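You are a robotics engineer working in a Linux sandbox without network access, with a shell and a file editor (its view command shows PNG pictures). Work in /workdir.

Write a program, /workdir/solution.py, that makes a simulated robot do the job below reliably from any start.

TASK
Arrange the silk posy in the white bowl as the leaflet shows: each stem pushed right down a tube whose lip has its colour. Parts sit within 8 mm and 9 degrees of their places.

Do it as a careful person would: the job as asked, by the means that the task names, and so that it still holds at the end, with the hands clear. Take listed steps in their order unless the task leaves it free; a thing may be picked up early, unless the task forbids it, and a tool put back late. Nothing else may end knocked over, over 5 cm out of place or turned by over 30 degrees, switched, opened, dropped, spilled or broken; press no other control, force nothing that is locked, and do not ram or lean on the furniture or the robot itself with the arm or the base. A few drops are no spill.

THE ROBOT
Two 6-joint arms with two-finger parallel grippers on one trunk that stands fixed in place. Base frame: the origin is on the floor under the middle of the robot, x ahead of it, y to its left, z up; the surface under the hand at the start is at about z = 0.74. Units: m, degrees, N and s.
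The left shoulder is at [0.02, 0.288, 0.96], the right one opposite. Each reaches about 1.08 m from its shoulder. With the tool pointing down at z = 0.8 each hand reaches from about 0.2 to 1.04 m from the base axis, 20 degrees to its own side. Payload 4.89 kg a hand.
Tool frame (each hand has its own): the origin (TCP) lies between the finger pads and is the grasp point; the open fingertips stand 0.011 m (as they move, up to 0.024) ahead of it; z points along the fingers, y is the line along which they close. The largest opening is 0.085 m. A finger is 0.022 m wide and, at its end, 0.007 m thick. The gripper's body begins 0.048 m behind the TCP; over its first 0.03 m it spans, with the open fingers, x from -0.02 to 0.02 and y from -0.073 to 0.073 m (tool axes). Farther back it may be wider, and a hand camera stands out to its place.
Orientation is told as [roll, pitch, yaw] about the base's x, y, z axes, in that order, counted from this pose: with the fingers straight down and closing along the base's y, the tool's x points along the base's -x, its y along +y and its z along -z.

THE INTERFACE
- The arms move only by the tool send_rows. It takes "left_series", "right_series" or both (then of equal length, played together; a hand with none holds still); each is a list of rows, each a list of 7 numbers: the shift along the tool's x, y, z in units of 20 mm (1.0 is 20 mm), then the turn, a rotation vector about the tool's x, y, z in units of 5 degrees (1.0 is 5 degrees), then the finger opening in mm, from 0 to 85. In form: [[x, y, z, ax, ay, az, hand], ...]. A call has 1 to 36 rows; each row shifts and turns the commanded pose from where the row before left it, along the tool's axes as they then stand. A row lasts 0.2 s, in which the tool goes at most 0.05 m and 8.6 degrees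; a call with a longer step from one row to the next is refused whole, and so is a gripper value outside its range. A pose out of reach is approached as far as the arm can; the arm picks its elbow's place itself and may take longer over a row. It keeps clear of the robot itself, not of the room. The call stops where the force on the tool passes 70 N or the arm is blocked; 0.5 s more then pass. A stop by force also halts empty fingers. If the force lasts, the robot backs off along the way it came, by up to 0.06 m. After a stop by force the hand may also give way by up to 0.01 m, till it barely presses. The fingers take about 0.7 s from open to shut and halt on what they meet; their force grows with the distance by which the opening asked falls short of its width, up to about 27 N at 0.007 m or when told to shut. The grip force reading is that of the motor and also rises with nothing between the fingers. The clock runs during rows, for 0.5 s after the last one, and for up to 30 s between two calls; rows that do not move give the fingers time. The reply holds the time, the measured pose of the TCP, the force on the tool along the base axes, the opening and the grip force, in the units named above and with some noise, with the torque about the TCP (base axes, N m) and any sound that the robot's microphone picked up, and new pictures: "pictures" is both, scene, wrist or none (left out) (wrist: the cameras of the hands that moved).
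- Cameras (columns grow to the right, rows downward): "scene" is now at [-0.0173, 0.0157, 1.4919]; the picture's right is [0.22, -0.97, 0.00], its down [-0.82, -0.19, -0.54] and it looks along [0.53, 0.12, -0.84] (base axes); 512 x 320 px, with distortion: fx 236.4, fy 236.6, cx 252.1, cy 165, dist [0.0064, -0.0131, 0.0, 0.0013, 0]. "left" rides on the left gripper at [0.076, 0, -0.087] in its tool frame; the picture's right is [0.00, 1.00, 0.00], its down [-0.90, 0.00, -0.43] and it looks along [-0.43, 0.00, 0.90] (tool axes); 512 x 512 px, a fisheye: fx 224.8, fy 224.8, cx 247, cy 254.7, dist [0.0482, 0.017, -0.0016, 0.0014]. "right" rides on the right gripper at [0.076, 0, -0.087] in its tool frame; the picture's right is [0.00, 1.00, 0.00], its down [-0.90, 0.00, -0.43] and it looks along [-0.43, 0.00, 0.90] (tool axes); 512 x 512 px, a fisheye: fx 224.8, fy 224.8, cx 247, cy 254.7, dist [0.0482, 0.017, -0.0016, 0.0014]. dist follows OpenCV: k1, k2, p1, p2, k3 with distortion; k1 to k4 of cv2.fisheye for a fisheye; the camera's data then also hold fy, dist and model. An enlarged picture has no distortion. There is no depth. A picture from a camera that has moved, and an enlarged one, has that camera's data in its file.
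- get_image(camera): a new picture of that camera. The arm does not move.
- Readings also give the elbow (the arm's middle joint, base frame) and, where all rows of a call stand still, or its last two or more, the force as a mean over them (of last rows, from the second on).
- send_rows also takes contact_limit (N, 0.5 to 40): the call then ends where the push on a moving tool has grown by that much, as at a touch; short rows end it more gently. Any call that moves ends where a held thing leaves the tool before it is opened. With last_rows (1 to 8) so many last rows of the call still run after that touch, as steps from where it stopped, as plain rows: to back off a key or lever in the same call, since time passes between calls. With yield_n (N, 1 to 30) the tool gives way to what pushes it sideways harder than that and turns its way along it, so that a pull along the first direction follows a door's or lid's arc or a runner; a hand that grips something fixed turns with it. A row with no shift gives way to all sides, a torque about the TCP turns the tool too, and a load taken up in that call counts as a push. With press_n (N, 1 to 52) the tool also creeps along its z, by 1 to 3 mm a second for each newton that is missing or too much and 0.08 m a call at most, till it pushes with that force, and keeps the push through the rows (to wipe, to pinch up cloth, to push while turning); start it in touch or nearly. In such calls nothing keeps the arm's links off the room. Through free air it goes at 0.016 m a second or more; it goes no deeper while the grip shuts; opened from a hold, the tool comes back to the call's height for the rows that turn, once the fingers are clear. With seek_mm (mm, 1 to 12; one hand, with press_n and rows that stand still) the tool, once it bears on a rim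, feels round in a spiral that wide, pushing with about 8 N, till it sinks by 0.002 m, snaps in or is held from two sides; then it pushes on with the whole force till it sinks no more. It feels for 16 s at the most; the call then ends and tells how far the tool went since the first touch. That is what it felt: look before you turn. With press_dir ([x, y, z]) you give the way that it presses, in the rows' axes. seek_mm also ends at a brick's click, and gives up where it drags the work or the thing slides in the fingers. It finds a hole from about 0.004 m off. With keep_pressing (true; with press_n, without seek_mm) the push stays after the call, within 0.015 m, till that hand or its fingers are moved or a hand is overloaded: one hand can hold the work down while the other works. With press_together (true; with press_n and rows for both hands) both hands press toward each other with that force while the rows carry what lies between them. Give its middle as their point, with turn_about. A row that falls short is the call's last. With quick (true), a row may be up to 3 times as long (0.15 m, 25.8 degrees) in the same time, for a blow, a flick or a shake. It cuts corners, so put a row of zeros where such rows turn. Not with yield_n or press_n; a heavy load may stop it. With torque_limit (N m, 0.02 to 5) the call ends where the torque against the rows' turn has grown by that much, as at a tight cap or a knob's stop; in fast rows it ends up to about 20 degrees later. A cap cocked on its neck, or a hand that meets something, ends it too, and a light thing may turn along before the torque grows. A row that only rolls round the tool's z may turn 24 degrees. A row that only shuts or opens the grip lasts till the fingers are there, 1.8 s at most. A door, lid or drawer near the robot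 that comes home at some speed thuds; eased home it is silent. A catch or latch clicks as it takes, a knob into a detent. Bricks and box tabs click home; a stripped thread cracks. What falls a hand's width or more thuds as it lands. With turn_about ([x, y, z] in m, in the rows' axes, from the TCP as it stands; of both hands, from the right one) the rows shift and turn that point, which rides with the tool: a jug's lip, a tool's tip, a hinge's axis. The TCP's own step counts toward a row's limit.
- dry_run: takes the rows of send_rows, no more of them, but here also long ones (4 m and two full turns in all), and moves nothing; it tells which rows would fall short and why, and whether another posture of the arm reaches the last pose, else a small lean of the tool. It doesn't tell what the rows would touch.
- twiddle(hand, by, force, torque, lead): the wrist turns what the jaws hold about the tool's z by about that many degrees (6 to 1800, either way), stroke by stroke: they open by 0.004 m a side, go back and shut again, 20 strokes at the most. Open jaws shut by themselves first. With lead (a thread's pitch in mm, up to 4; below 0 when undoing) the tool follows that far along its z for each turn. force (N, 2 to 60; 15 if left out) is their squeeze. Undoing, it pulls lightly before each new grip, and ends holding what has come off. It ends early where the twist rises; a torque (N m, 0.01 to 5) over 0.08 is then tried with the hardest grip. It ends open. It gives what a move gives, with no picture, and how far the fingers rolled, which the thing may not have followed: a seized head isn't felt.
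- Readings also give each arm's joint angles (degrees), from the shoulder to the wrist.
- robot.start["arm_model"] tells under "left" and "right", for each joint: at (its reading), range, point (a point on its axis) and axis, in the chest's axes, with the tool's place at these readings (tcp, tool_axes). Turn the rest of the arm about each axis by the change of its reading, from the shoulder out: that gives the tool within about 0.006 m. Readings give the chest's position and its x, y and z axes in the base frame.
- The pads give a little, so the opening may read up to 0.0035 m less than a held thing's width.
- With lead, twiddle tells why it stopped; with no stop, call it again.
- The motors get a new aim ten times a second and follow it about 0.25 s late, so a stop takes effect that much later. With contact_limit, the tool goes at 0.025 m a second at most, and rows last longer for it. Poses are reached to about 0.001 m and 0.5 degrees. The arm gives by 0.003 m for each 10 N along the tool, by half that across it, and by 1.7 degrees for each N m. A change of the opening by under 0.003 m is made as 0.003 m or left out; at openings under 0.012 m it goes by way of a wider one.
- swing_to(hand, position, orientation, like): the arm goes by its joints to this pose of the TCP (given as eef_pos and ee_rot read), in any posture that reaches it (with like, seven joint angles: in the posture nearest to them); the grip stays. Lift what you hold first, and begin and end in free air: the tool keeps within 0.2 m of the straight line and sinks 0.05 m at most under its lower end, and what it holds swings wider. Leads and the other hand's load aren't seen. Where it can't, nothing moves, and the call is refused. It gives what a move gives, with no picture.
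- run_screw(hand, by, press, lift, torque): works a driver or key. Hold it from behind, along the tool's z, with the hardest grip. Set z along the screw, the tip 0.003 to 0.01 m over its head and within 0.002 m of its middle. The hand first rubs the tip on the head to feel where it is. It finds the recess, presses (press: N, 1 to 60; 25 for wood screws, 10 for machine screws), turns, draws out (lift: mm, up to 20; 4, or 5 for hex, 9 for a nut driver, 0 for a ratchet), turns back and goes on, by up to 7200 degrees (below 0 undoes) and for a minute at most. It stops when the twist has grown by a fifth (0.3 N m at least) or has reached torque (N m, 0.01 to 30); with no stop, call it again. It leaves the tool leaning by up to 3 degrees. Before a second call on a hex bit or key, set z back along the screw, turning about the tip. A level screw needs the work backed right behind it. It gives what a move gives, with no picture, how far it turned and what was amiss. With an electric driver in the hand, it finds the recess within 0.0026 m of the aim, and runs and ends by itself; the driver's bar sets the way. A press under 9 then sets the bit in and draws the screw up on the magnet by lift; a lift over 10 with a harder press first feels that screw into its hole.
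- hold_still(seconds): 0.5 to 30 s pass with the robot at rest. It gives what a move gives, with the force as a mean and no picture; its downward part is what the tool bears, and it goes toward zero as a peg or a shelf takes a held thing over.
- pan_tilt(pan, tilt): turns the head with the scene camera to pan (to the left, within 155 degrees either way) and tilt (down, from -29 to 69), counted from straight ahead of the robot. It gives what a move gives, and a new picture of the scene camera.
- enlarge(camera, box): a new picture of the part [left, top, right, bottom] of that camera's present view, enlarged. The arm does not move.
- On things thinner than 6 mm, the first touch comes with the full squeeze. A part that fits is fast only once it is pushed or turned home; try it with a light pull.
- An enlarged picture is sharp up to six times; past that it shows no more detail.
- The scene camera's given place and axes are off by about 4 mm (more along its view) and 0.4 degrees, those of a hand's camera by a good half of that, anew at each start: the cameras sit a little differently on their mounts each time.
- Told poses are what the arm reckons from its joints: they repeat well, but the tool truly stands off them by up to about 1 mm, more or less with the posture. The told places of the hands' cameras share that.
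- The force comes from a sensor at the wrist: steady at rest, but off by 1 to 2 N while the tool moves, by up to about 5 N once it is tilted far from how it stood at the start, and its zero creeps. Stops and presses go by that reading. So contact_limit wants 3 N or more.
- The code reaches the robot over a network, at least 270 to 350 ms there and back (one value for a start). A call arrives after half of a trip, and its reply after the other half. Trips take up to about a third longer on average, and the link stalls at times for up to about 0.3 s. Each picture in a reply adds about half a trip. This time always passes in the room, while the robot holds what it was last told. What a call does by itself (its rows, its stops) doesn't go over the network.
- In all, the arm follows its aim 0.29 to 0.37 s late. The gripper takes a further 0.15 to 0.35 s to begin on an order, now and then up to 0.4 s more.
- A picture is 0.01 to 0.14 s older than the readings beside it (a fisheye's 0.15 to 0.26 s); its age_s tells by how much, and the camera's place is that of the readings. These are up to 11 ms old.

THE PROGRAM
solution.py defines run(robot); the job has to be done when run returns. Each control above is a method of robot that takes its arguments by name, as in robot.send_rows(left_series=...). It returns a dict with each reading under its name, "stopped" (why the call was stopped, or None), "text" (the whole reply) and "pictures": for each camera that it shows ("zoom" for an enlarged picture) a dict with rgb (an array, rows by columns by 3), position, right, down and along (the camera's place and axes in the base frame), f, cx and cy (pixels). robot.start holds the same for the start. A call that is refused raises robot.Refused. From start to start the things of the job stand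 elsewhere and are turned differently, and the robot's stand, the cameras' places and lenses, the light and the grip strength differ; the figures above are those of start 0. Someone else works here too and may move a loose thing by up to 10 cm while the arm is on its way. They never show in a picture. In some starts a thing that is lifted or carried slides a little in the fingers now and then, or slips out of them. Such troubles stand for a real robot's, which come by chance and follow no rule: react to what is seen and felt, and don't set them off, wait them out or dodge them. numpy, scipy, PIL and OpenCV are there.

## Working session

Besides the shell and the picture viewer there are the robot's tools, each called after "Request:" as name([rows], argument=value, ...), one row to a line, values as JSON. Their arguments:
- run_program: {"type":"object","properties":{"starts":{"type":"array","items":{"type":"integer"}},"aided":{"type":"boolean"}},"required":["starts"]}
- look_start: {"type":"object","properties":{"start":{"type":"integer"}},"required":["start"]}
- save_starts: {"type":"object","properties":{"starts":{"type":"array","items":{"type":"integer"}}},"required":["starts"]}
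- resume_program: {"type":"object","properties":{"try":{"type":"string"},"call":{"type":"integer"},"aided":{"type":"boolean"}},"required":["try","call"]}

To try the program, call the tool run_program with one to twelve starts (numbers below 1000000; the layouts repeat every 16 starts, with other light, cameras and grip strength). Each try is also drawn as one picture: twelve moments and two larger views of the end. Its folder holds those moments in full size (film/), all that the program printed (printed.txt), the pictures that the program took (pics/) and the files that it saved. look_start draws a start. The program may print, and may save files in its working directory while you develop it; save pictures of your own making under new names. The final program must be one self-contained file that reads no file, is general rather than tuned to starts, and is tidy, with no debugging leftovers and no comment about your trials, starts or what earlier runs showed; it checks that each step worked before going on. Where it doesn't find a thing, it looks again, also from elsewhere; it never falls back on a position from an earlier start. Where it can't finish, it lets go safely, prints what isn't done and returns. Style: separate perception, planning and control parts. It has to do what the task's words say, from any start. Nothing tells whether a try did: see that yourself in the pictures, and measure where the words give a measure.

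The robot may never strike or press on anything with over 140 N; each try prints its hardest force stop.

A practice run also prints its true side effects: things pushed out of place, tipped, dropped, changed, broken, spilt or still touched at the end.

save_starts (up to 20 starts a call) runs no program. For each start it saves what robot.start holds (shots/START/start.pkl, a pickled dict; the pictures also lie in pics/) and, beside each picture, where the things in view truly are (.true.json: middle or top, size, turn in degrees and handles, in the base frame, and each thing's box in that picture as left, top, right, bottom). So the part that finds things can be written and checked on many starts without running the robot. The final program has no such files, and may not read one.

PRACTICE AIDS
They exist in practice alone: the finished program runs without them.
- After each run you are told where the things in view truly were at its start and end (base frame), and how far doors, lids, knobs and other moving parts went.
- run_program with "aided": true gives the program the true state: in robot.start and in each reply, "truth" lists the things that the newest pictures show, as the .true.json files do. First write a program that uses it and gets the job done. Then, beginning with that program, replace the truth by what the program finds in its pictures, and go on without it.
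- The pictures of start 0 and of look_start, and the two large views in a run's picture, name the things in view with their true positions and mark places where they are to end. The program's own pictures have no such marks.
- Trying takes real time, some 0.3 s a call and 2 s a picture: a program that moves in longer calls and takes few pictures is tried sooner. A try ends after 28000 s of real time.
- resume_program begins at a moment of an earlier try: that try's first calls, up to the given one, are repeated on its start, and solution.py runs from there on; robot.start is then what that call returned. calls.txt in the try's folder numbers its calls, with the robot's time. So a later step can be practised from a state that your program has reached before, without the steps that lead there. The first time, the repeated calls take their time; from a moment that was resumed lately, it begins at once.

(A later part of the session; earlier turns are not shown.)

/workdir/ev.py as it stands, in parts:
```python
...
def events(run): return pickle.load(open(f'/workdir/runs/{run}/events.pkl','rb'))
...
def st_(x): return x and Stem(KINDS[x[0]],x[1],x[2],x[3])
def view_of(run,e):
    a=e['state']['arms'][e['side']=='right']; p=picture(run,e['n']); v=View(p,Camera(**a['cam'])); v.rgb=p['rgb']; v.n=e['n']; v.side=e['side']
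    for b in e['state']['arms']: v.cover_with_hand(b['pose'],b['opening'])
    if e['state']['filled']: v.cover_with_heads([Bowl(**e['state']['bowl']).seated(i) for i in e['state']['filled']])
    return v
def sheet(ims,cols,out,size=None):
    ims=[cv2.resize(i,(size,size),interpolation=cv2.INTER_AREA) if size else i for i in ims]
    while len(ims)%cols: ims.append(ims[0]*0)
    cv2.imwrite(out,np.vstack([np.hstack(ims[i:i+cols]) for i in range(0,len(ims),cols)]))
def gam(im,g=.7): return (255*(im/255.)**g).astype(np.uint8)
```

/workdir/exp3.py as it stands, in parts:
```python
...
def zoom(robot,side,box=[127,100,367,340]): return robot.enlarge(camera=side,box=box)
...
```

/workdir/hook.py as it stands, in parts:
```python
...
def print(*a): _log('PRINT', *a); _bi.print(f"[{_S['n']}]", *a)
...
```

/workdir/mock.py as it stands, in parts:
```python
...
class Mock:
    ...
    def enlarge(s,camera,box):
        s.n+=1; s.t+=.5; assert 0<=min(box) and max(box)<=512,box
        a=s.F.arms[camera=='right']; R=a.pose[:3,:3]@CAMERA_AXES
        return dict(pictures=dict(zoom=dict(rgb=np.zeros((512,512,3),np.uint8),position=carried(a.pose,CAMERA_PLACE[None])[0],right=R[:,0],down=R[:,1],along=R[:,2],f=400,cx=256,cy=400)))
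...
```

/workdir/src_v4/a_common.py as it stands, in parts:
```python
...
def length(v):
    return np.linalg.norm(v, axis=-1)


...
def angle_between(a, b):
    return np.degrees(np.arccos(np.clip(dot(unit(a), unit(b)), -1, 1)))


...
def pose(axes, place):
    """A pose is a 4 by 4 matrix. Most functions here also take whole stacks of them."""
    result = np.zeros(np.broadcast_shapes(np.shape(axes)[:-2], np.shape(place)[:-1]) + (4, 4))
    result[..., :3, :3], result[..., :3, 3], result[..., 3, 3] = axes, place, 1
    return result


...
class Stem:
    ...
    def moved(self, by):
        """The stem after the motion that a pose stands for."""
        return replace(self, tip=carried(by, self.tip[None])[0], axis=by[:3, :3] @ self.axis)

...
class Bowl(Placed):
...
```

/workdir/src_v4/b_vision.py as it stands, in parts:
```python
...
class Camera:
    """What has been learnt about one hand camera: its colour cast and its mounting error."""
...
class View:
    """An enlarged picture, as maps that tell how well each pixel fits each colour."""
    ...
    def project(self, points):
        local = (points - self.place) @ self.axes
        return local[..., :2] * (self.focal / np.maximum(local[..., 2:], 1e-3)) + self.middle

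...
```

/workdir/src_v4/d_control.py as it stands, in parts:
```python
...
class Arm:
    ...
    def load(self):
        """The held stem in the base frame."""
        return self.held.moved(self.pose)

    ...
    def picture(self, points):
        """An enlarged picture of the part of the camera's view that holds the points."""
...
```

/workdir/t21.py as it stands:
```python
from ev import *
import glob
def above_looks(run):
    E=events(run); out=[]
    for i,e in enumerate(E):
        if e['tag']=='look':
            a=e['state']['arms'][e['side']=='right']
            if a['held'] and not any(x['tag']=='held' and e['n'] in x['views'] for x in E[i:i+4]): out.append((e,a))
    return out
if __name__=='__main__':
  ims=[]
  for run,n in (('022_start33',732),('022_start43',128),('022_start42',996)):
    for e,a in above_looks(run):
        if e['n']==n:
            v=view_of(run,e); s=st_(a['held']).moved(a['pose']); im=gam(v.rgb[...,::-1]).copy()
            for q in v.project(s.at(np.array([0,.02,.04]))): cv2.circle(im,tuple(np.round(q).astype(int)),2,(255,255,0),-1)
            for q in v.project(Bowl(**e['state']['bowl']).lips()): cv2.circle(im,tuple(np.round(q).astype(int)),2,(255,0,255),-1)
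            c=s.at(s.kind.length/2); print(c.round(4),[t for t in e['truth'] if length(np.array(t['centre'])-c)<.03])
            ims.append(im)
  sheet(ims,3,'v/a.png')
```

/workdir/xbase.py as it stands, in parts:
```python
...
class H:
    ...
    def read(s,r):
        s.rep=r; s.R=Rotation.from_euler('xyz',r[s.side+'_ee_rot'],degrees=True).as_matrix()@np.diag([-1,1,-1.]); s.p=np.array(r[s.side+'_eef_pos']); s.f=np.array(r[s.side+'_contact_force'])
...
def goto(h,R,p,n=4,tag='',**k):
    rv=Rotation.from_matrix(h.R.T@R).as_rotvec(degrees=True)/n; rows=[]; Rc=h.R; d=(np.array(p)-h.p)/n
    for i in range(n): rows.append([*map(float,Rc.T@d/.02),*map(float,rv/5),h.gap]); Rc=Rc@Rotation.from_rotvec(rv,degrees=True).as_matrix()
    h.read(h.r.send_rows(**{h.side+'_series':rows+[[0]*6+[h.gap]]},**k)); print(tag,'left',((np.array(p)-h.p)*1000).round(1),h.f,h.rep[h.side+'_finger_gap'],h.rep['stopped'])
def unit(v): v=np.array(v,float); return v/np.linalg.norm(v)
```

View /workdir/v/a.png

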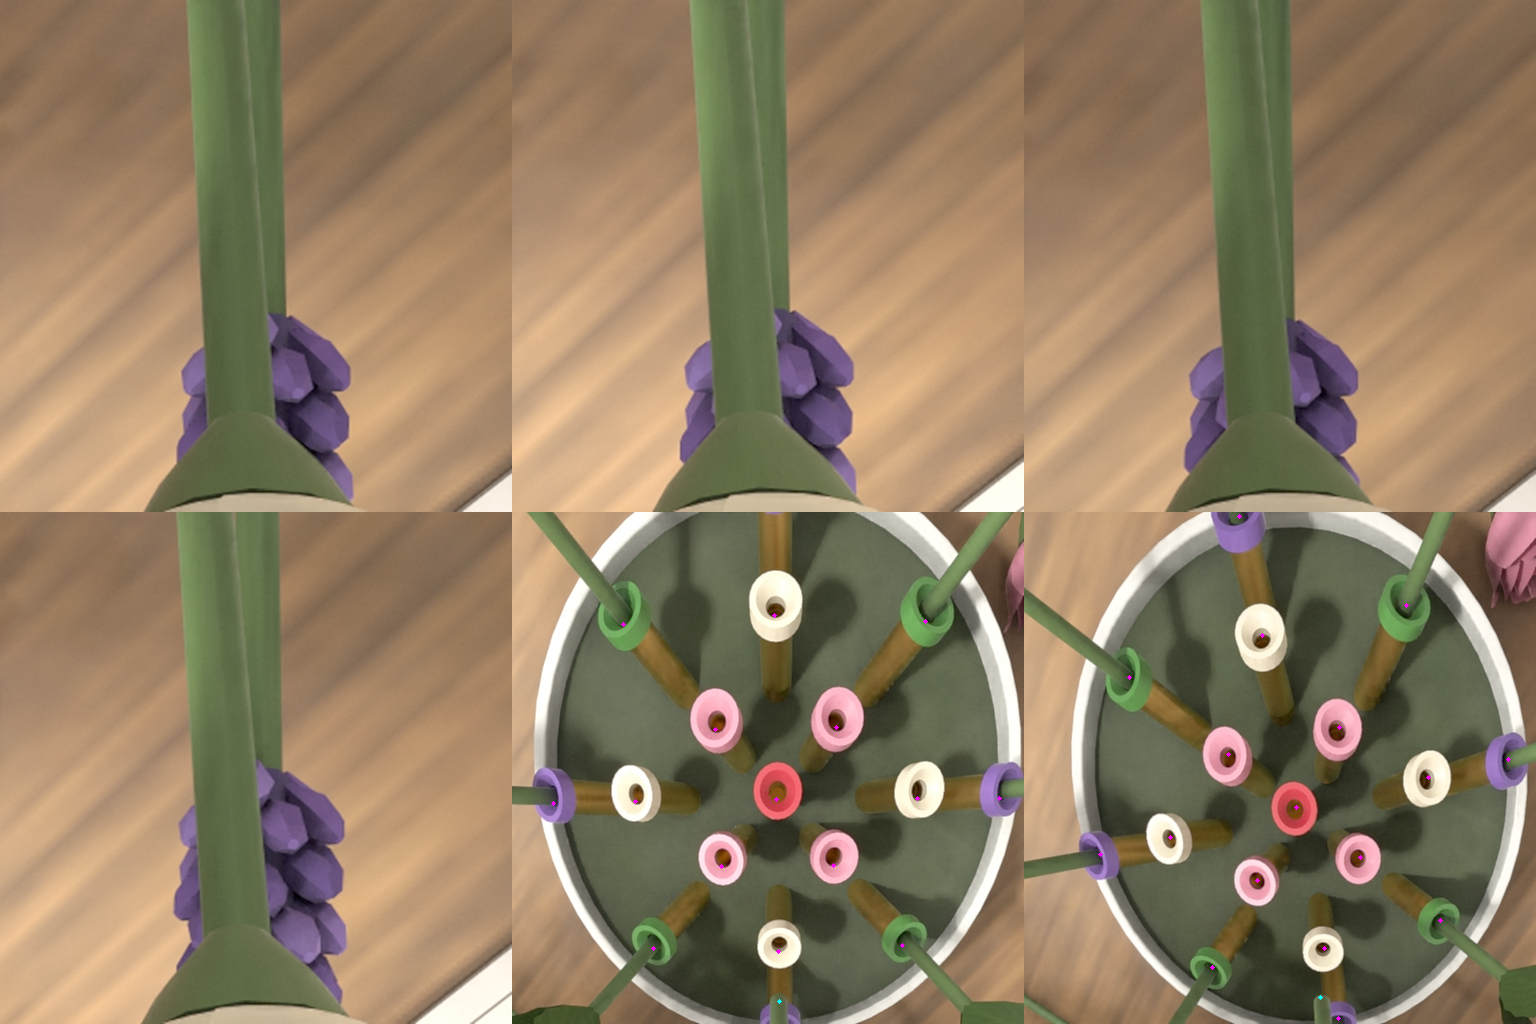

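```bash
cd /workdir && cat > x4.py <<'EOF'

TIP=np.array([0.05168610134585503, -0.0007852312985574539, 0.10742485040576721]); LIP=np.array([0.53297, 0.15334, 0.8154]); AX=np.array([0.28556, -0.28964, 0.91355])
def run(robot):
    import io, contextlib
    h=H(robot,'right',0); R0=h.R.copy(); V=unit(R0[:,1]-AX*(R0[:,1]@AX)); U=np.cross(V,AX); U*=np.sign(U@R0[:,0])
    def at(u,v,d): return LIP+U*u/1000+V*v/1000-AX*d/1000-R0@TIP
    def where(): t=h.p+h.R@TIP-LIP; return (1000*np.array([t@U,t@V,-t@AX])).round(1)
    def quiet(*a,**k):
        with contextlib.redirect_stdout(io.StringIO()): goto(*a,**k)
    def pic():
        robot.enlarge(camera='right',box=[217,150,277,210])
    print(where()); pic()
    for d in (-2,0,1.5,3,4.5,6,9,14):
        quiet(h,R0,at(0,0,d),2)
        print(d,'->',where(),h.f,h.rep['right_finger_gap']); pic()
EOF
cat xbase.py x4.py > solution.py
```

```text
(no output)
```

Request:
resume_program(try="022_start43", call=425)

```text
start 43: the program ran to its end; ended at 1025 s after 17 calls; force stops 0; side effects: ps cream0 is still touched; picture: runs/025_start43/film.png
truly, at the start (base frame, m): posy bowl middle [0.503, 0.174, 0.779], turned -90.0 degrees; leaf sprig middle [0.619, 0.611, 0.75], turned -15.0 degrees; leaf sprig middle [0.601, 0.059, 0.75], turned -43.0 degrees; leaf sprig middle [0.604, 0.328, 0.75], turned -26.0 degrees; leaf sprig middle [0.391, -0.285, 0.75], turned -98.0 degrees; lavender stem middle [0.391, 0.394, 0.808], turned -90.0 degrees; lavender stem middle [0.392, -0.195, 0.808], turned 0.0 degrees; lavender stem middle [0.463, 0.544, 0.808], turned 90.0 degrees; lavender stem middle [0.462, -0.047, 0.808], turned 180.0 degrees; cream rose middle [0.606, 0.374, 0.751], turned 162.0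 degrees; cream rose middle [0.378, 0.1, 0.751], turned 14.0 degrees; cream rose middle [0.339, 0.423, 0.752], turned -14.0 degrees; cream rose middle [0.33, -0.069, 0.752], turned 7.0 degrees; pink rose middle [0.466, 0.309, 0.752], turned 73.0 degrees; pink rose middle [0.488, 0.044, 0.751], turned 88.0 degrees; pink rose middle [0.479, 0.672, 0.751], turned 155.0 degrees
truly, at the end (base frame, m): posy bowl middle [0.502, 0.184, 0.779], turned -90.0 degrees; leaf sprig middle [0.5, 0.267, 0.835], turned 148.0 degrees; leaf sprig middle [0.585, 0.185, 0.835], turned 43.0 degrees; leaf sprig middle [0.42, 0.182, 0.836], turned -111.0 degrees; leaf sprig middle [0.504, 0.102, 0.835], turned -32.0 degrees; lavender stem middle [0.438, 0.249, 0.834], turned 162.0 degrees; lavender stem middle [0.566, 0.12, 0.834], turned 14.0 degrees; lavender stem middle [0.566, 0.249, 0.834], turned -180.0 degrees; lavender stem middle [0.438, 0.12, 0.834], turned 141.0 degrees; cream rose middle [0.547, 0.139, 0.86], turned -43.0 degrees; cream rose middle [0.378, 0.1, 0.751], turned 14.0 degrees; cream rose middle [0.336, 0.424, 0.751], turned -14.0 degrees; cream rose middle [0.327, -0.069, 0.751], turned 7.0 degrees; pink rose middle [0.467, 0.312, 0.751], turned 73.0 degrees; pink rose middle [0.488, 0.044, 0.751], turned 88.0 degrees; pink rose middle [0.479, 0.672, 0.751], turned 155.0 degrees
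[-0.2 -1.  -5.4]
-2 -> [ 0.1 -0.3 -1.8] [-0.3  1.   0.6] 0.0396
0 -> [0.  0.3 0.1] [0.3 0.8 0.7] 0.0396
1.5 -> [-0.5  0.1  1.2] [-0.5  0.7  0.7] 0.0396
3 -> [ 0.5 -0.3  2.8] [-0.4  1.4  0.7] 0.0396
4.5 -> [-0.4  0.3  4.7] [0.  1.7 1.2] 0.0396
6 -> [-0.1  0.1  6. ] [0.3 0.9 1.3] 0.0396
9 -> [0.3 0.3 9.1] [0.  1.  0.4] 0.0396
14 -> [-0.7 -0.6 14.1] [-0.1  1.2  0.9] 0.0396
```

```bash
cd /workdir && export OMP_NUM_THREADS=1 && cat > q.py <<'EOF'
from t21 import *
import glob
fs=sorted(glob.glob('runs/025_start43/pics/*zoom.png')); print(fs)
ims=[gam(cv2.imread(f)) for f in fs[-9:]]
sheet(ims,5,'v/a.png',300)
E=events('022_start43'); 
import json
for f in [sorted(glob.glob('runs/024_start43/pics/*zoom.json'))[0], fs[0][:-3]+'json']:
    d=json.load(open(f)); print({k:d[k] for k in d if k in('position','right','down','along','f','cx','cy')})
e=[e for e in E if e['n']==423][0]; a=e['state']['arms'][1]; h=st_(a['held'])
p=picture('022_start43',423); 
# camera in the tool frame
C=np.linalg.inv(a['pose'])@pose(np.array([p[k] for k in ('right','down','along')]).T,np.array(p['position']))
d=json.load(open(sorted(glob.glob('runs/024_start43/pics/*zoom.json'))[0])); d['rgb']=cv2.imread(sorted(glob.glob('runs/024_start43/pics/*zoom.png'))[0])[...,::-1].copy()
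v=View(d,Camera(**a['cam']))
T=pose(a['pose'][:3,:3],np.array(d['position'])-a['pose'][:3,:3]@C[:3,3]); print(v.project(h.moved(T).at(np.array([.04,.06,.083]))))
EOF
python3 q.py; sed -n '424,428p' runs/022_start43/calls.txt
```

```text
['runs/025_start43/pics/481_zoom.png', 'runs/025_start43/pics/483_zoom.png', 'runs/025_start43/pics/485_zoom.png', 'runs/025_start43/pics/487_zoom.png', 'runs/025_start43/pics/489_zoom.png', 'runs/025_start43/pics/491_zoom.png', 'runs/025_start43/pics/493_zoom.png', 'runs/025_start43/pics/495_zoom.png', 'runs/025_start43/pics/497_zoom.png']
{'position': [0.5064, 0.1805, 1.0069], 'right': [0.7141, 0.7, 0.0028], 'down': [0.6107, -0.625, 0.4863], 'along': [0.3421, -0.3456, -0.8738], 'f': 1894.8, 'cx': 255.8, 'cy': 295.9}
{'position': [0.5084, 0.1772, 1.0133], 'right': [0.7141, 0.7, 0.0026], 'down': [0.6109, -0.6251, 0.4859], 'along': [0.3418, -0.3454, -0.874], 'f': 1717.6, 'cx': 255.8, 'cy': 857.2}
[[261.72172239 -65.60052416]
 [262.28917035 105.98012062]
 [263.06207587 339.68548001]]
424 1006.5 s send_rows
425 1008.4 s send_rows
426 1010.7 s send_rows
427 1012.1 s send_rows
428 1021.0 s send_rows
```

View /workdir/v/a.png

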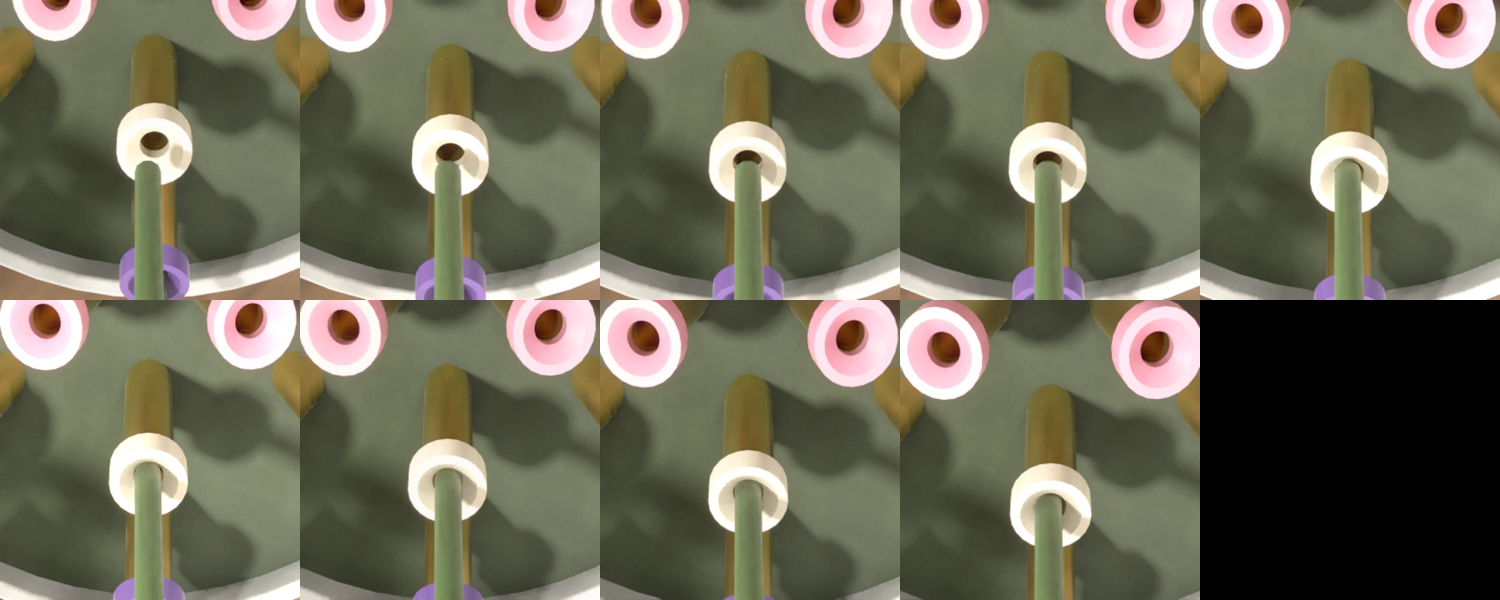

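```bash
cd /workdir && cat > x4.py <<'EOF'

TIP=np.array([0.05168610134585503, -0.0007852312985574539, 0.10742485040576721]); LIP=np.array([0.53297, 0.15334, 0.8154]); AX=np.array([0.28556, -0.28964, 0.91355])
def run(robot):
    import io, contextlib
    h=H(robot,'right',0); R0=h.R.copy(); V=unit(R0[:,1]-AX*(R0[:,1]@AX)); U=np.cross(V,AX); U*=np.sign(U@R0[:,0])
    def at(u,v,d): return LIP+U*u/1000+V*v/1000-AX*d/1000-R0@TIP
    def where(): t=h.p+h.R@TIP-LIP; return (1000*np.array([t@U,t@V,-t@AX])).round(1)
    def quiet(*a,**k):
        with contextlib.redirect_stdout(io.StringIO()): goto(*a,**k)
    def pic():
        robot.enlarge(camera='right',box=[217,150,277,210])
    for d,n,k in ((-20,5,{}),(-2,9,dict(contact_limit=7)),(-20,5,{}),(-5,5,{}),(2,4,dict(contact_limit=7)),(-5,3,{}),(11,8,dict(contact_limit=7)),(-5,5,{}),(11,8,dict(contact_limit=7)),(-5,5,{})):
        quiet(h,R0,at(0,0,d),n,**k)
        print(d,'->',where(),h.f,h.rep['right_finger_gap'],bool(h.rep['stopped'])); pic()
EOF
cat xbase.py x4.py > solution.py
```

```text
(no output)
```

Request:
resume_program(try="022_start43", call=425)

```text
start 43: the program ran to its end; ended at 1037 s after 20 calls; force stops 0; side effects: ps cream0 is still touched; picture: runs/026_start43/film.png
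truly, at the start (base frame, m): posy bowl middle [0.503, 0.174, 0.779], turned -90.0 degrees; leaf sprig middle [0.619, 0.611, 0.75], turned -15.0 degrees; leaf sprig middle [0.601, 0.059, 0.75], turned -43.0 degrees; leaf sprig middle [0.604, 0.328, 0.75], turned -26.0 degrees; leaf sprig middle [0.391, -0.285, 0.75], turned -98.0 degrees; lavender stem middle [0.391, 0.394, 0.808], turned -90.0 degrees; lavender stem middle [0.392, -0.195, 0.808], turned 0.0 degrees; lavender stem middle [0.463, 0.544, 0.808], turned 90.0 degrees; lavender stem middle [0.462, -0.047, 0.808], turned 180.0 degrees; cream rose middle [0.606, 0.374, 0.751], turned 162.0 degrees; cream rose middle [0.378, 0.1, 0.751], turned 14.0 degrees; cream rose middle [0.339, 0.423, 0.752], turned -14.0 degrees; cream rose middle [0.33, -0.069, 0.752], turned 7.0 degrees; pink rose middle [0.466, 0.309, 0.752], turned 73.0 degrees; pink rose middle [0.488, 0.044, 0.751], turned 88.0 degrees; pink rose middle [0.479, 0.672, 0.751], turned 155.0 degrees
truly, at the end (base frame, m): posy bowl middle [0.502, 0.184, 0.779], turned -90.0 degrees; leaf sprig middle [0.5, 0.267, 0.835], turned 148.0 degrees; leaf sprig middle [0.585, 0.185, 0.835], turned 43.0 degrees; leaf sprig middle [0.42, 0.182, 0.836], turned -111.0 degrees; leaf sprig middle [0.504, 0.102, 0.835], turned -32.0 degrees; lavender stem middle [0.438, 0.249, 0.834], turned 162.0 degrees; lavender stem middle [0.566, 0.12, 0.834], turned 14.0 degrees; lavender stem middle [0.566, 0.249, 0.834], turned -180.0 degrees; lavender stem middle [0.438, 0.12, 0.834], turned 141.0 degrees; cream rose middle [0.553, 0.134, 0.878], turned -43.0 degrees; cream rose middle [0.378, 0.1, 0.751], turned 14.0 degrees; cream rose middle [0.336, 0.424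, 0.751], turned -14.0 degrees; cream rose middle [0.327, -0.069, 0.751], turned 7.0 degrees; pink rose middle [0.467, 0.312, 0.751], turned 73.0 degrees; pink rose middle [0.488, 0.044, 0.751], turned 88.0 degrees; pink rose middle [0.479, 0.672, 0.751], turned 155.0 degrees
-20 -> [  0.    0.8 -19.7] [-0.1  1.4 -0.2] 0.0396 False
-2 -> [-0.1 -0.4 -2.7] [0.2 0.9 0.6] 0.0396 False
-20 -> [ -0.2  -0.2 -19.9] [-0.4  1.   0.3] 0.0396 False
-5 -> [ 0.5  0.3 -5.4] [-0.8  0.6  1. ] 0.0396 False
2 -> [ 0.1 -0.6  2.2] [-0.5  1.3  1.4] 0.0396 False
-5 -> [-0.1  0.  -4.4] [0.1 1.5 0.2] 0.0396 False
11 -> [ 0.   0.5 10.1] [-0.4  1.   0.4] 0.0396 False
-5 -> [-0.9 -0.2 -4.8] [0.  1.4 0.3] 0.0396 False
11 -> [ 0.4 -0.3 11.5] [-0.2  1.3  0.3] 0.0396 False
-5 -> [-0.2  0.4 -5.5] [-0.9  1.6  0.1] 0.0396 False
```

```bash
cd /workdir && cat > x4.py <<'EOF'

TIP=np.array([0.05168610134585503, -0.0007852312985574539, 0.10742485040576721]); LIP=np.array([0.53297, 0.15334, 0.8154]); AX=np.array([0.28556, -0.28964, 0.91355])
def run(robot):
    import io, contextlib
    h=H(robot,'right',0); R0=h.R.copy(); V=unit(R0[:,1]-AX*(R0[:,1]@AX)); U=np.cross(V,AX); U*=np.sign(U@R0[:,0])
    def at(u,v,d): return LIP+U*u/1000+V*v/1000-AX*d/1000-R0@TIP
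    def where(): t=h.p+h.R@TIP-LIP; return (1000*np.array([t@U,t@V,-t@AX])).round(1)
    def quiet(*a,**k):
        with contextlib.redirect_stdout(io.StringIO()): goto(*a,**k)
    def tipx():
        im=robot.enlarge(camera='right',box=[217,150,277,210])['pictures']['zoom']['rgb'].astype(int); g=(im[300,:,1]-im[300,:,0]>12)&(im[300,:,1]>95)
        return round(np.flatnonzero(g[150:350]).mean()+150) if g[150:350].any() else None
    quiet(h,R0,at(0,0,-20),5)
    for u,v in [(0,-1),(0,1),(1,0),(-1,0),(0,-1.5),(0,1.5),(1.5,0),(-1.5,0),(0,-2),(0,2),(2,0),(-2,0),(1.5,1.5),(-1.5,-1.5),(1.5,-1.5),(-1.5,1.5),(0,-3),(0,3),(3,0),(-3,0)]:
        quiet(h,R0,at(u,v,-5),4); w=where()
        quiet(h,R0,at(u,v,11),8,contact_limit=7); st=h.rep['stopped']
        print(u,v,w[:2],'->',where(),'touch' if st else 'free',h.f,h.rep['right_finger_gap'],end=' ')
        quiet(h,R0,at(u,v,-5),4); print(tipx())
        if h.rep['right_finger_gap']<.039: break
EOF
cat xbase.py x4.py > solution.py
```

```text
(no output)
```

Request:
resume_program(try="022_start43", call=425)

```text
start 43: the program ran to its end; ended at 1153 s after 81 calls; force stops 0; side effects: ps cream0 is still touched; picture: runs/027_start43/film.png
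truly, at the start (base frame, m): posy bowl middle [0.503, 0.174, 0.779], turned -90.0 degrees; leaf sprig middle [0.619, 0.611, 0.75], turned -15.0 degrees; leaf sprig middle [0.601, 0.059, 0.75], turned -43.0 degrees; leaf sprig middle [0.604, 0.328, 0.75], turned -26.0 degrees; leaf sprig middle [0.391, -0.285, 0.75], turned -98.0 degrees; lavender stem middle [0.391, 0.394, 0.808], turned -90.0 degrees; lavender stem middle [0.392, -0.195, 0.808], turned 0.0 degrees; lavender stem middle [0.463, 0.544, 0.808], turned 90.0 degrees; lavender stem middle [0.462, -0.047, 0.808], turned 180.0 degrees; cream rose middle [0.606, 0.374, 0.751], turned 162.0 degrees; cream rose middle [0.378, 0.1, 0.751], turned 14.0 degrees; cream rose middle [0.339, 0.423, 0.752], turned -14.0 degrees; cream rose middle [0.33, -0.069, 0.752], turned 7.0 degrees; pink rose middle [0.466, 0.309, 0.752], turned 73.0 degrees; pink rose middle [0.488, 0.044, 0.751], turned 88.0 degrees; pink rose middle [0.479, 0.672, 0.751], turned 155.0 degrees
truly, at the end (base frame, m): posy bowl middle [0.502, 0.184, 0.779], turned -91.0 degrees; leaf sprig middle [0.501, 0.266, 0.835], turned 148.0 degrees; leaf sprig middle [0.585, 0.184, 0.835], turned 43.0 degrees; leaf sprig middle [0.42, 0.182, 0.835], turned -122.0 degrees; leaf sprig middle [0.504, 0.101, 0.835], turned -32.0 degrees; lavender stem middle [0.439, 0.249, 0.834], turned 161.0 degrees; lavender stem middle [0.566, 0.119, 0.834], turned 14.0 degrees; lavender stem middle [0.567, 0.247, 0.834], turned 180.0 degrees; lavender stem middle [0.438, 0.12, 0.834], turned 141.0 degrees; cream rose middle [0.555, 0.13, 0.876], turned -42.0 degrees; cream rose middle [0.378, 0.1, 0.751], turned 14.0 degrees; cream rose middle [0.336, 0.424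, 0.751], turned -14.0 degrees; cream rose middle [0.327, -0.069, 0.751], turned 7.0 degrees; pink rose middle [0.467, 0.312, 0.751], turned 73.0 degrees; pink rose middle [0.488, 0.044, 0.751], turned 88.0 degrees; pink rose middle [0.479, 0.672, 0.751], turned 155.0 degrees
0 -1 [-0.4 -0.9] -> [-0.1 -0.5 11.7] free [1.4 2.4 1.4] 0.0396 238
0 1 [0.4 0.7] -> [-0.   0.6 11. ] free [-2.2 -1.1  1.4] 0.0396 None
1 0 [0.7 0.6] -> [ 1.4  0.  10.5] free [-0.4  1.4  0.7] 0.0396 None
-1 0 [-0.4  0.4] -> [-1.5 -0.2 11.2] free [1.1 2.4 0.7] 0.0396 240
0 -1.5 [-0.  -0.2] -> [ 0.5 -0.8 10.3] free [2.2 1.5 1.7] 0.0396 None
0 1.5 [-0.3  1.4] -> [ 0.  -0.1 10.5] free [-2.3 -0.2  1.1] 0.0396 None
1.5 0 [1.6 0.7] -> [ 1.5 -0.2 10.6] free [-0.3  1.1  1. ] 0.0396 None
-1.5 0 [-1.4 -0.4] -> [-1.3 -0.5 11. ] free [-0.6  1.1  1.1] 0.0396 241
0 -2 [ 0.2 -1.9] -> [-0.2 -0.9 10.8] free [1.8 3.  1.4] 0.0396 242
0 2 [0.2 1.9] -> [0.7 1.1 3.3] touch [-0.5  1.4  0.2] 0.0396 240
2 0 [1.9 0.6] -> [ 1.5  0.1 11.4] free [0.2 1.  0.1] 0.0396 None
-2 0 [-2.2  0.3] -> [-1.8  0.8  9.9] free [-0.3  1.   0.3] 0.0396 235
1.5 1.5 [1.7 0.8] -> [ 1.4  0.6 10.9] free [-2.2 -0.1  1.9] 0.0396 None
-1.5 -1.5 [-0.6 -0.8] -> [-1.6  0.  11.2] free [2.  2.1 1.4] 0.0396 238
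1.5 -1.5 [ 1.9 -1.6] -> [ 1.7 -1.6 11.3] free [0.7 2.4 1.9] 0.0396 None
-1.5 1.5 [-1.5  1.5] -> [-1.5 -0.4 11.2] free [-1.8 -0.8  1. ] 0.0396 236
0 -3 [-0.2 -2.9] -> [-0.6 -1.2  3.4] touch [0.1 1.2 0.6] 0.0396 237
0 3 [1.2 4.2] -> [0.3 1.9 3. ] touch [0.1 1.6 1. ] 0.0396 None
3 0 [3.3 0.7] -> [ 2.7 -0.5 10. ] free [-0.5  1.3  0.2] 0.0396 None
-3 0 [-3.1 -0.2] -> [-3.6  0.3  0.9] touch [0.1 1.5 1.8] 0.0396 None
```

```bash
cd /workdir && export OMP_NUM_THREADS=1
cat > q.py <<'EOF'
from t21 import *
import glob,re
rows=[]
for d in sorted(glob.glob('runs/01[68]_*')+glob.glob('runs/022_*')):
    run=d[5:]
    for e,a in above_looks(run):
        s=st_(a['held']).moved(a['pose']); c=s.at(s.kind.length/2)
        ts=[t for t in e['truth'] if t['name']==s.kind.name and length(np.array(t['centre'])-c)<.03]
        if ts:
            t=min(ts,key=lambda t:length(np.array(t['centre'])-c)); err=(np.array(t['centre'])-c)@a['pose'][:3,:3]*1000
            rows.append((run,e['n'],s.kind.name[:4],length(np.cross(np.array(t['centre'])-c,s.axis))*1000,t.get('tilt',0)-angle_between(s.axis,UP),err.round(1)))
print(len(rows))
for k in ('leaf','lave','crea','pink'):
    x=np.array([r[3:5] for r in rows if r[2]==k]); print(k,len(x),np.percentile(x[:,0],[50,90,99]).round(1),np.percentile(abs(x[:,1]),[50,90,99]).round(1))
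for r in rows:
    if (r[3]>(4.6 if r[2]=='leaf' else 2.6) or abs(r[4])>1.8): print(r[:3],round(r[3],1),round(r[4],1),r[5])
print('held deltas > 5 mm')
for d in sorted(glob.glob('runs/01[68]_*')+glob.glob('runs/022_*')):
    n=0
    for e in events(d[5:]):
        if e['tag']=='held' and e['after']:
            n+=1; b,a=st_(e['before']),st_(e['after'])
            if length(a.tip-b.tip)>.006: print(d[5:],e['n'],a.kind.name[:4],round(length(a.tip-b.tip)*1000),end=' | ')
EOF
python3 q.py
```

```text
402
leaf 134 [3.6 4.8 5.8] [0.3 1.1 4. ]
lave 95 [1.  1.7 2.3] [0.2 0.7 1. ]
crea 94 [1.1 2.2 3.8] [0.1 0.7 1.1]
pink 79 [1.1 2.7 5.6] [0.4 0.7 3.5]
('016_start17', 843, 'pink') 2.7 0.1 [ 2.3  0.5 -1.5]
('016_start18', 563, 'pink') 4.1 -2.9 [-0.3 -4.1 -1.5]
('016_start23', 118, 'leaf') 4.6 0.8 [-1.3 -4.2  1.5]
('016_start23', 466, 'crea') 3.3 0.9 [-2.  -0.2  3.5]
('016_start26', 224, 'leaf') 4.7 -0.2 [-0.7  4.5  1.4]
('018_start19', 64, 'leaf') 5.1 0.1 [-1.   5.   0.4]
('018_start20', 67, 'leaf') 5.2 -4.0 [-0.8 -4.9 -2.1]
('018_start22', 107, 'leaf') 5.1 0.1 [-0.7  4.9  1.1]
('018_start22', 520, 'crea') 3.1 1.1 [-0.3  3.  -0.9]
('018_start30', 115, 'leaf') 5.0 0.9 [-2.9 -2.5  3.4]
('018_start30', 197, 'leaf') 4.7 0.2 [-2.   4.7 -0.7]
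('018_start30', 492, 'leaf') 6.0 0.9 [-3.5  4.7  2.3]
('018_start30', 505, 'leaf') 4.9 0.1 [-1.9  3.7  2.6]
('018_start30', 592, 'leaf') 4.8 0.8 [-2.5  3.9  1.9]
('018_start30', 605, 'leaf') 5.0 -0.0 [0.  4.2 3. ]
('018_start30', 632, 'leaf') 5.0 -0.9 [-0.2  4.4  2.3]
('018_start30', 693, 'leaf') 5.4 1.1 [-3.6  3.9  2.3]
('018_start30', 706, 'leaf') 4.6 0.3 [-0.9  3.5  2.9]
('018_start30', 719, 'leaf') 4.6 -0.8 [-1.3  3.7  2.4]
('018_start30', 732, 'leaf') 5.5 -0.0 [-1.5  4.9  1.9]
('018_start30', 793, 'leaf') 6.1 5.1 [-1.   4.6  4.1]
('018_start30', 806, 'leaf') 4.7 -0.7 [-0.4  4.3  1.9]
('018_start30', 1352, 'pink') 3.6 -0.1 [ 2.9  1.4 -1.7]
('018_start30', 1415, 'pink') 3.1 0.3 [ 2.2  1.4 -2. ]
('018_start31', 127, 'leaf') 4.7 -1.0 [-1.1  4.6  0.7]
('022_start28', 579, 'crea') 2.7 -0.9 [ 2.2  1.6 -0.5]
('022_start30', 143, 'leaf') 4.9 0.5 [-2.4  4.5  0.7]
('022_start30', 292, 'lave') 2.7 -0.0 [-2.1 -0.6  1.5]
('022_start31', 583, 'pink') 4.3 2.5 [-0.   4.3 -0.1]
('022_start34', 95, 'leaf') 4.5 4.0 [-1.9  2.4  3.3]
('022_start34', 488, 'crea') 2.7 -0.1 [ 1.  -2.4 -1. ]
('022_start34', 534, 'crea') 4.3 0.1 [-0.3 -4.3 -1. ]
('022_start34', 906, 'pink') 2.7 1.2 [ 0.6 -2.7 -0.3]
('022_start34', 942, 'pink') 4.4 2.6 [-0.7 -4.1 -1.7]
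('022_start39', 64, 'leaf') 5.0 2.7 [-0.2  3.3  4.1]
('022_start43', 565, 'crea') 3.7 -0.9 [ 2.9  1.3 -1.9]
('022_start43', 779, 'pink') 5.1 -2.5 [ 0.4 -5.  -2.3]
('022_start43', 798, 'pink') 7.3 5.5 [-0.7 -6.9 -3.2]
held deltas > 5 mm
016_start18 575 pink 9 | 016_start18 663 pink 14 | 016_start25 257 lave 8 | 018_start16 336 lave 28 | 018_start16 628 crea 8 | 018_start22 533 crea 12 | 022_start30 836 red  7 | 022_start31 595 pink 8 | 022_start34 547 crea 23 | 022_start34 674 pink 6 | 022_start34 919 pink 6 | 022_start34 937 pink 19 | 022_start34 954 pink 21 | 022_start42 991 red  26 | 022_start43 436 crea 10 | 022_start43 792 pink 21 | 022_start43 810 pink 18 | 
```

```bash
cd /workdir && export OMP_NUM_THREADS=1 && cat > q.py <<'EOF'
from t21 import *
ims=[]
for run,n in (('022_start31',583),('022_start34',534),('022_start43',798),('022_start42',858),('022_start30',292),('022_start39',653),('022_start34',95),('022_start39',64),('018_start20',67)):
    for e,a in above_looks(run):
        if e['n']==n:
            v=view_of(run,e); s=st_(a['held']).moved(a['pose']); im=gam(v.rgb[...,::-1]).copy()
            for q in v.project(s.at(np.array([0,.02,.04]))): cv2.circle(im,tuple(np.round(q).astype(int)),2,(255,255,0),-1)
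            g=-v.maps['warm']-.35*v.maps['cold']
            ims+=[im,cv2.cvtColor((np.clip(g/.6,0,1)*255).astype(np.uint8),cv2.COLOR_GRAY2BGR)]
sheet(ims,6,'v/a.png',300)
EOF
python3 q.py
```

```text
(no output)
```

View /workdir/v/a.png

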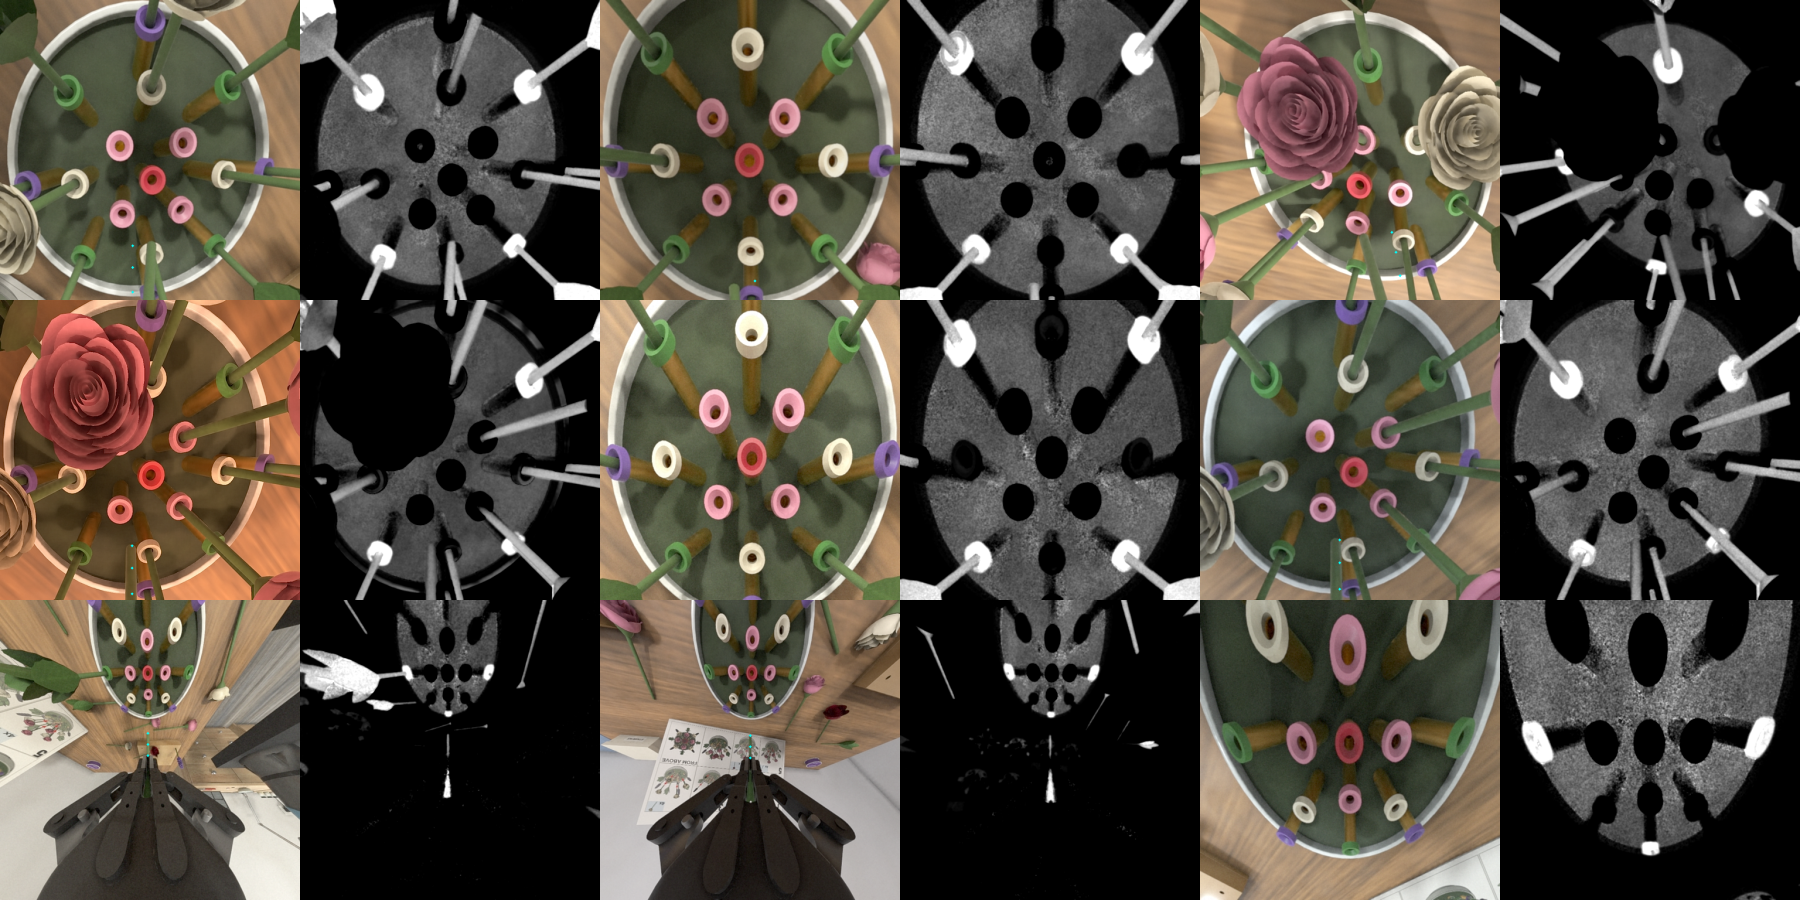

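```bash
cd /workdir && export OMP_NUM_THREADS=1 && cat > mkx.py <<'EOF'
from t21 import *
import re
run,n=sys.argv[1],int(sys.argv[2]); body=open(sys.argv[3]).read()
E=events(run)
e,a=[(e,a) for e,a in above_looks(run) if e['n']<=n][-1]
tube=[int(re.search(r'\((\d+),',l).group(1)) for l in open(f'runs/{run}/dev.txt') if 'INSERT' in l and '(' in l and int(l[1:5])<=n][-1]
b=Bowl(**[x for x in E if x['n']>e['n']][0]['state']['bowl']); lip,ax=b.tube(tube)
open('solution.py','w').write(open('xbase.py').read()+f"\nSIDE={e['side']!r}; TIP=np.array({st_(a['held']).tip.tolist()}); LIP=np.array({lip.tolist()}); AX=np.array({ax.tolist()})\n"+body)
print(e['n'],e['side'],tube,lip)
EOF
cat > x5.py <<'EOF'
def run(robot):
    import io, contextlib
    h=H(robot,SIDE,0); R0=h.R.copy(); V=unit(R0[:,1]-AX*(R0[:,1]@AX)); U=np.cross(V,AX); U*=np.sign(U@R0[:,0])
    def at(u,v,d): return LIP+U*u/1000+V*v/1000-AX*d/1000-R0@TIP
    def where(): t=h.p+h.R@TIP-LIP; return (1000*np.array([t@U,t@V,-t@AX])).round(1)
    def quiet(*a,**k):
        with contextlib.redirect_stdout(io.StringIO()): goto(*a,**k)
    quiet(h,R0,at(0,0,-20),5)
    for mode in ('again','yield'):
      for u,v in [(0,0),(0,-3),(0,3),(3,0),(-3,0),(0,-4.5),(0,4.5),(4.5,0),(-4.5,0)]:
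        quiet(h,R0,at(u,v,-5),4); print(mode,u,v,end=': ')
        for i in range(3):
            d=where()[2]; quiet(h,h.R,h.p-AX*(22-d)/1000,int((22-d)/2)+1,contact_limit=7,**(dict(yield_n=2) if mode=='yield' else {})); st=h.rep['stopped']
            print(where().tolist(),'T' if st else 'free',end=' ')
            if not st: break
        print(h.rep[SIDE+'_finger_gap'])
        quiet(h,h.R,h.p+AX*(5+where()[2])/1000,6)
EOF
python3 mkx.py 022_start43 425 x5.py
```

```text
423 right 11 [0.53296663 0.15333757 0.8154    ]
```

Request:
resume_program(try="022_start43", call=425)

```text
start 43: the program ran to its end; ended at 1171 s after 71 calls; force stops 0; side effects: ps cream0 is still touched; picture: runs/028_start43/film.png
truly, at the start (base frame, m): posy bowl middle [0.503, 0.174, 0.779], turned -90.0 degrees; leaf sprig middle [0.619, 0.611, 0.75], turned -15.0 degrees; leaf sprig middle [0.601, 0.059, 0.75], turned -43.0 degrees; leaf sprig middle [0.604, 0.328, 0.75], turned -26.0 degrees; leaf sprig middle [0.391, -0.285, 0.75], turned -98.0 degrees; lavender stem middle [0.391, 0.394, 0.808], turned -90.0 degrees; lavender stem middle [0.392, -0.195, 0.808], turned 0.0 degrees; lavender stem middle [0.463, 0.544, 0.808], turned 90.0 degrees; lavender stem middle [0.462, -0.047, 0.808], turned 180.0 degrees; cream rose middle [0.606, 0.374, 0.751], turned 162.0 degrees; cream rose middle [0.378, 0.1, 0.751], turned 14.0 degrees; cream rose middle [0.339, 0.423, 0.752], turned -14.0 degrees; cream rose middle [0.33, -0.069, 0.752], turned 7.0 degrees; pink rose middle [0.466, 0.309, 0.752], turned 73.0 degrees; pink rose middle [0.488, 0.044, 0.751], turned 88.0 degrees; pink rose middle [0.479, 0.672, 0.751], turned 155.0 degrees
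truly, at the end (base frame, m): posy bowl middle [0.502, 0.184, 0.779], turned -91.0 degrees; leaf sprig middle [0.5, 0.267, 0.835], turned 148.0 degrees; leaf sprig middle [0.585, 0.184, 0.835], turned 43.0 degrees; leaf sprig middle [0.42, 0.182, 0.836], turned -114.0 degrees; leaf sprig middle [0.504, 0.101, 0.835], turned -32.0 degrees; lavender stem middle [0.439, 0.249, 0.834], turned 162.0 degrees; lavender stem middle [0.566, 0.119, 0.834], turned 14.0 degrees; lavender stem middle [0.567, 0.248, 0.834], turned 180.0 degrees; lavender stem middle [0.437, 0.12, 0.834], turned 141.0 degrees; cream rose middle [0.558, 0.128, 0.874], turned -43.0 degrees; cream rose middle [0.378, 0.1, 0.751], turned 14.0 degrees; cream rose middle [0.336, 0.424, 0.751], turned -14.0 degrees; cream rose middle [0.327, -0.069, 0.751], turned 7.0 degrees; pink rose middle [0.467, 0.312, 0.751], turned 73.0 degrees; pink rose middle [0.488, 0.044, 0.751], turned 88.0 degrees; pink rose middle [0.479, 0.672, 0.751], turned 155.0 degrees
again 0 0: [-0.3, -0.1, 22.0] free 0.0396
again 0 -3: [0.9, -0.9, 21.6] free 0.0396
again 0 3: [0.8, 3.1, 0.6] T [0.8, 3.5, 0.6] T [0.9, 3.5, 0.7] T 0.0396
again 3 0: [3.7, -1.1, 21.5] free 0.0396
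again -3 0: [-3.2, -0.0, 0.9] T [-3.1, -0.0, 0.9] T [-2.9, -0.0, 0.9] T 0.0396
again 0 -4.5: [0.7, -4.5, 1.0] T [0.6, -4.4, 1.0] T [0.8, -4.5, 1.0] T 0.0396
again 0 4.5: [1.0, 4.8, 1.1] T [0.8, 5.1, 1.1] T [0.9, 5.1, 1.1] T 0.0396
again 4.5 0: [4.4, -0.6, 21.6] free 0.0396
again -4.5 0: [-4.6, 0.0, 21.5] free 0.0396
yield 0 0: [-0.0, -0.4, 1.1] T [0.0, -0.3, 1.1] T [0.2, -0.1, 1.0] T 0.0396
yield 0 -3: [0.4, -3.1, 1.1] T [0.5, -3.2, 1.2] T [0.8, -2.8, 1.2] T 0.0396
yield 0 3: [-1.0, 3.2, 22.2] free 0.0396
yield 3 0: [3.1, -0.1, 1.4] T [2.9, -0.2, 1.4] T [3.1, -0.0, 1.4] T 0.0396
yield -3 0: [-2.9, -0.1, 22.1] free 0.0396
yield 0 -4.5: [0.2, -5.1, 21.7] free 0.0396
yield 0 4.5: [0.9, 5.5, 22.1] free 0.0396
yield 4.5 0: [4.1, 0.4, 1.6] T [3.8, 0.5, 1.6] T [4.3, 0.6, 1.6] T 0.0396
yield -4.5 0: [-3.7, -0.0, 21.7] free 0.0396
```

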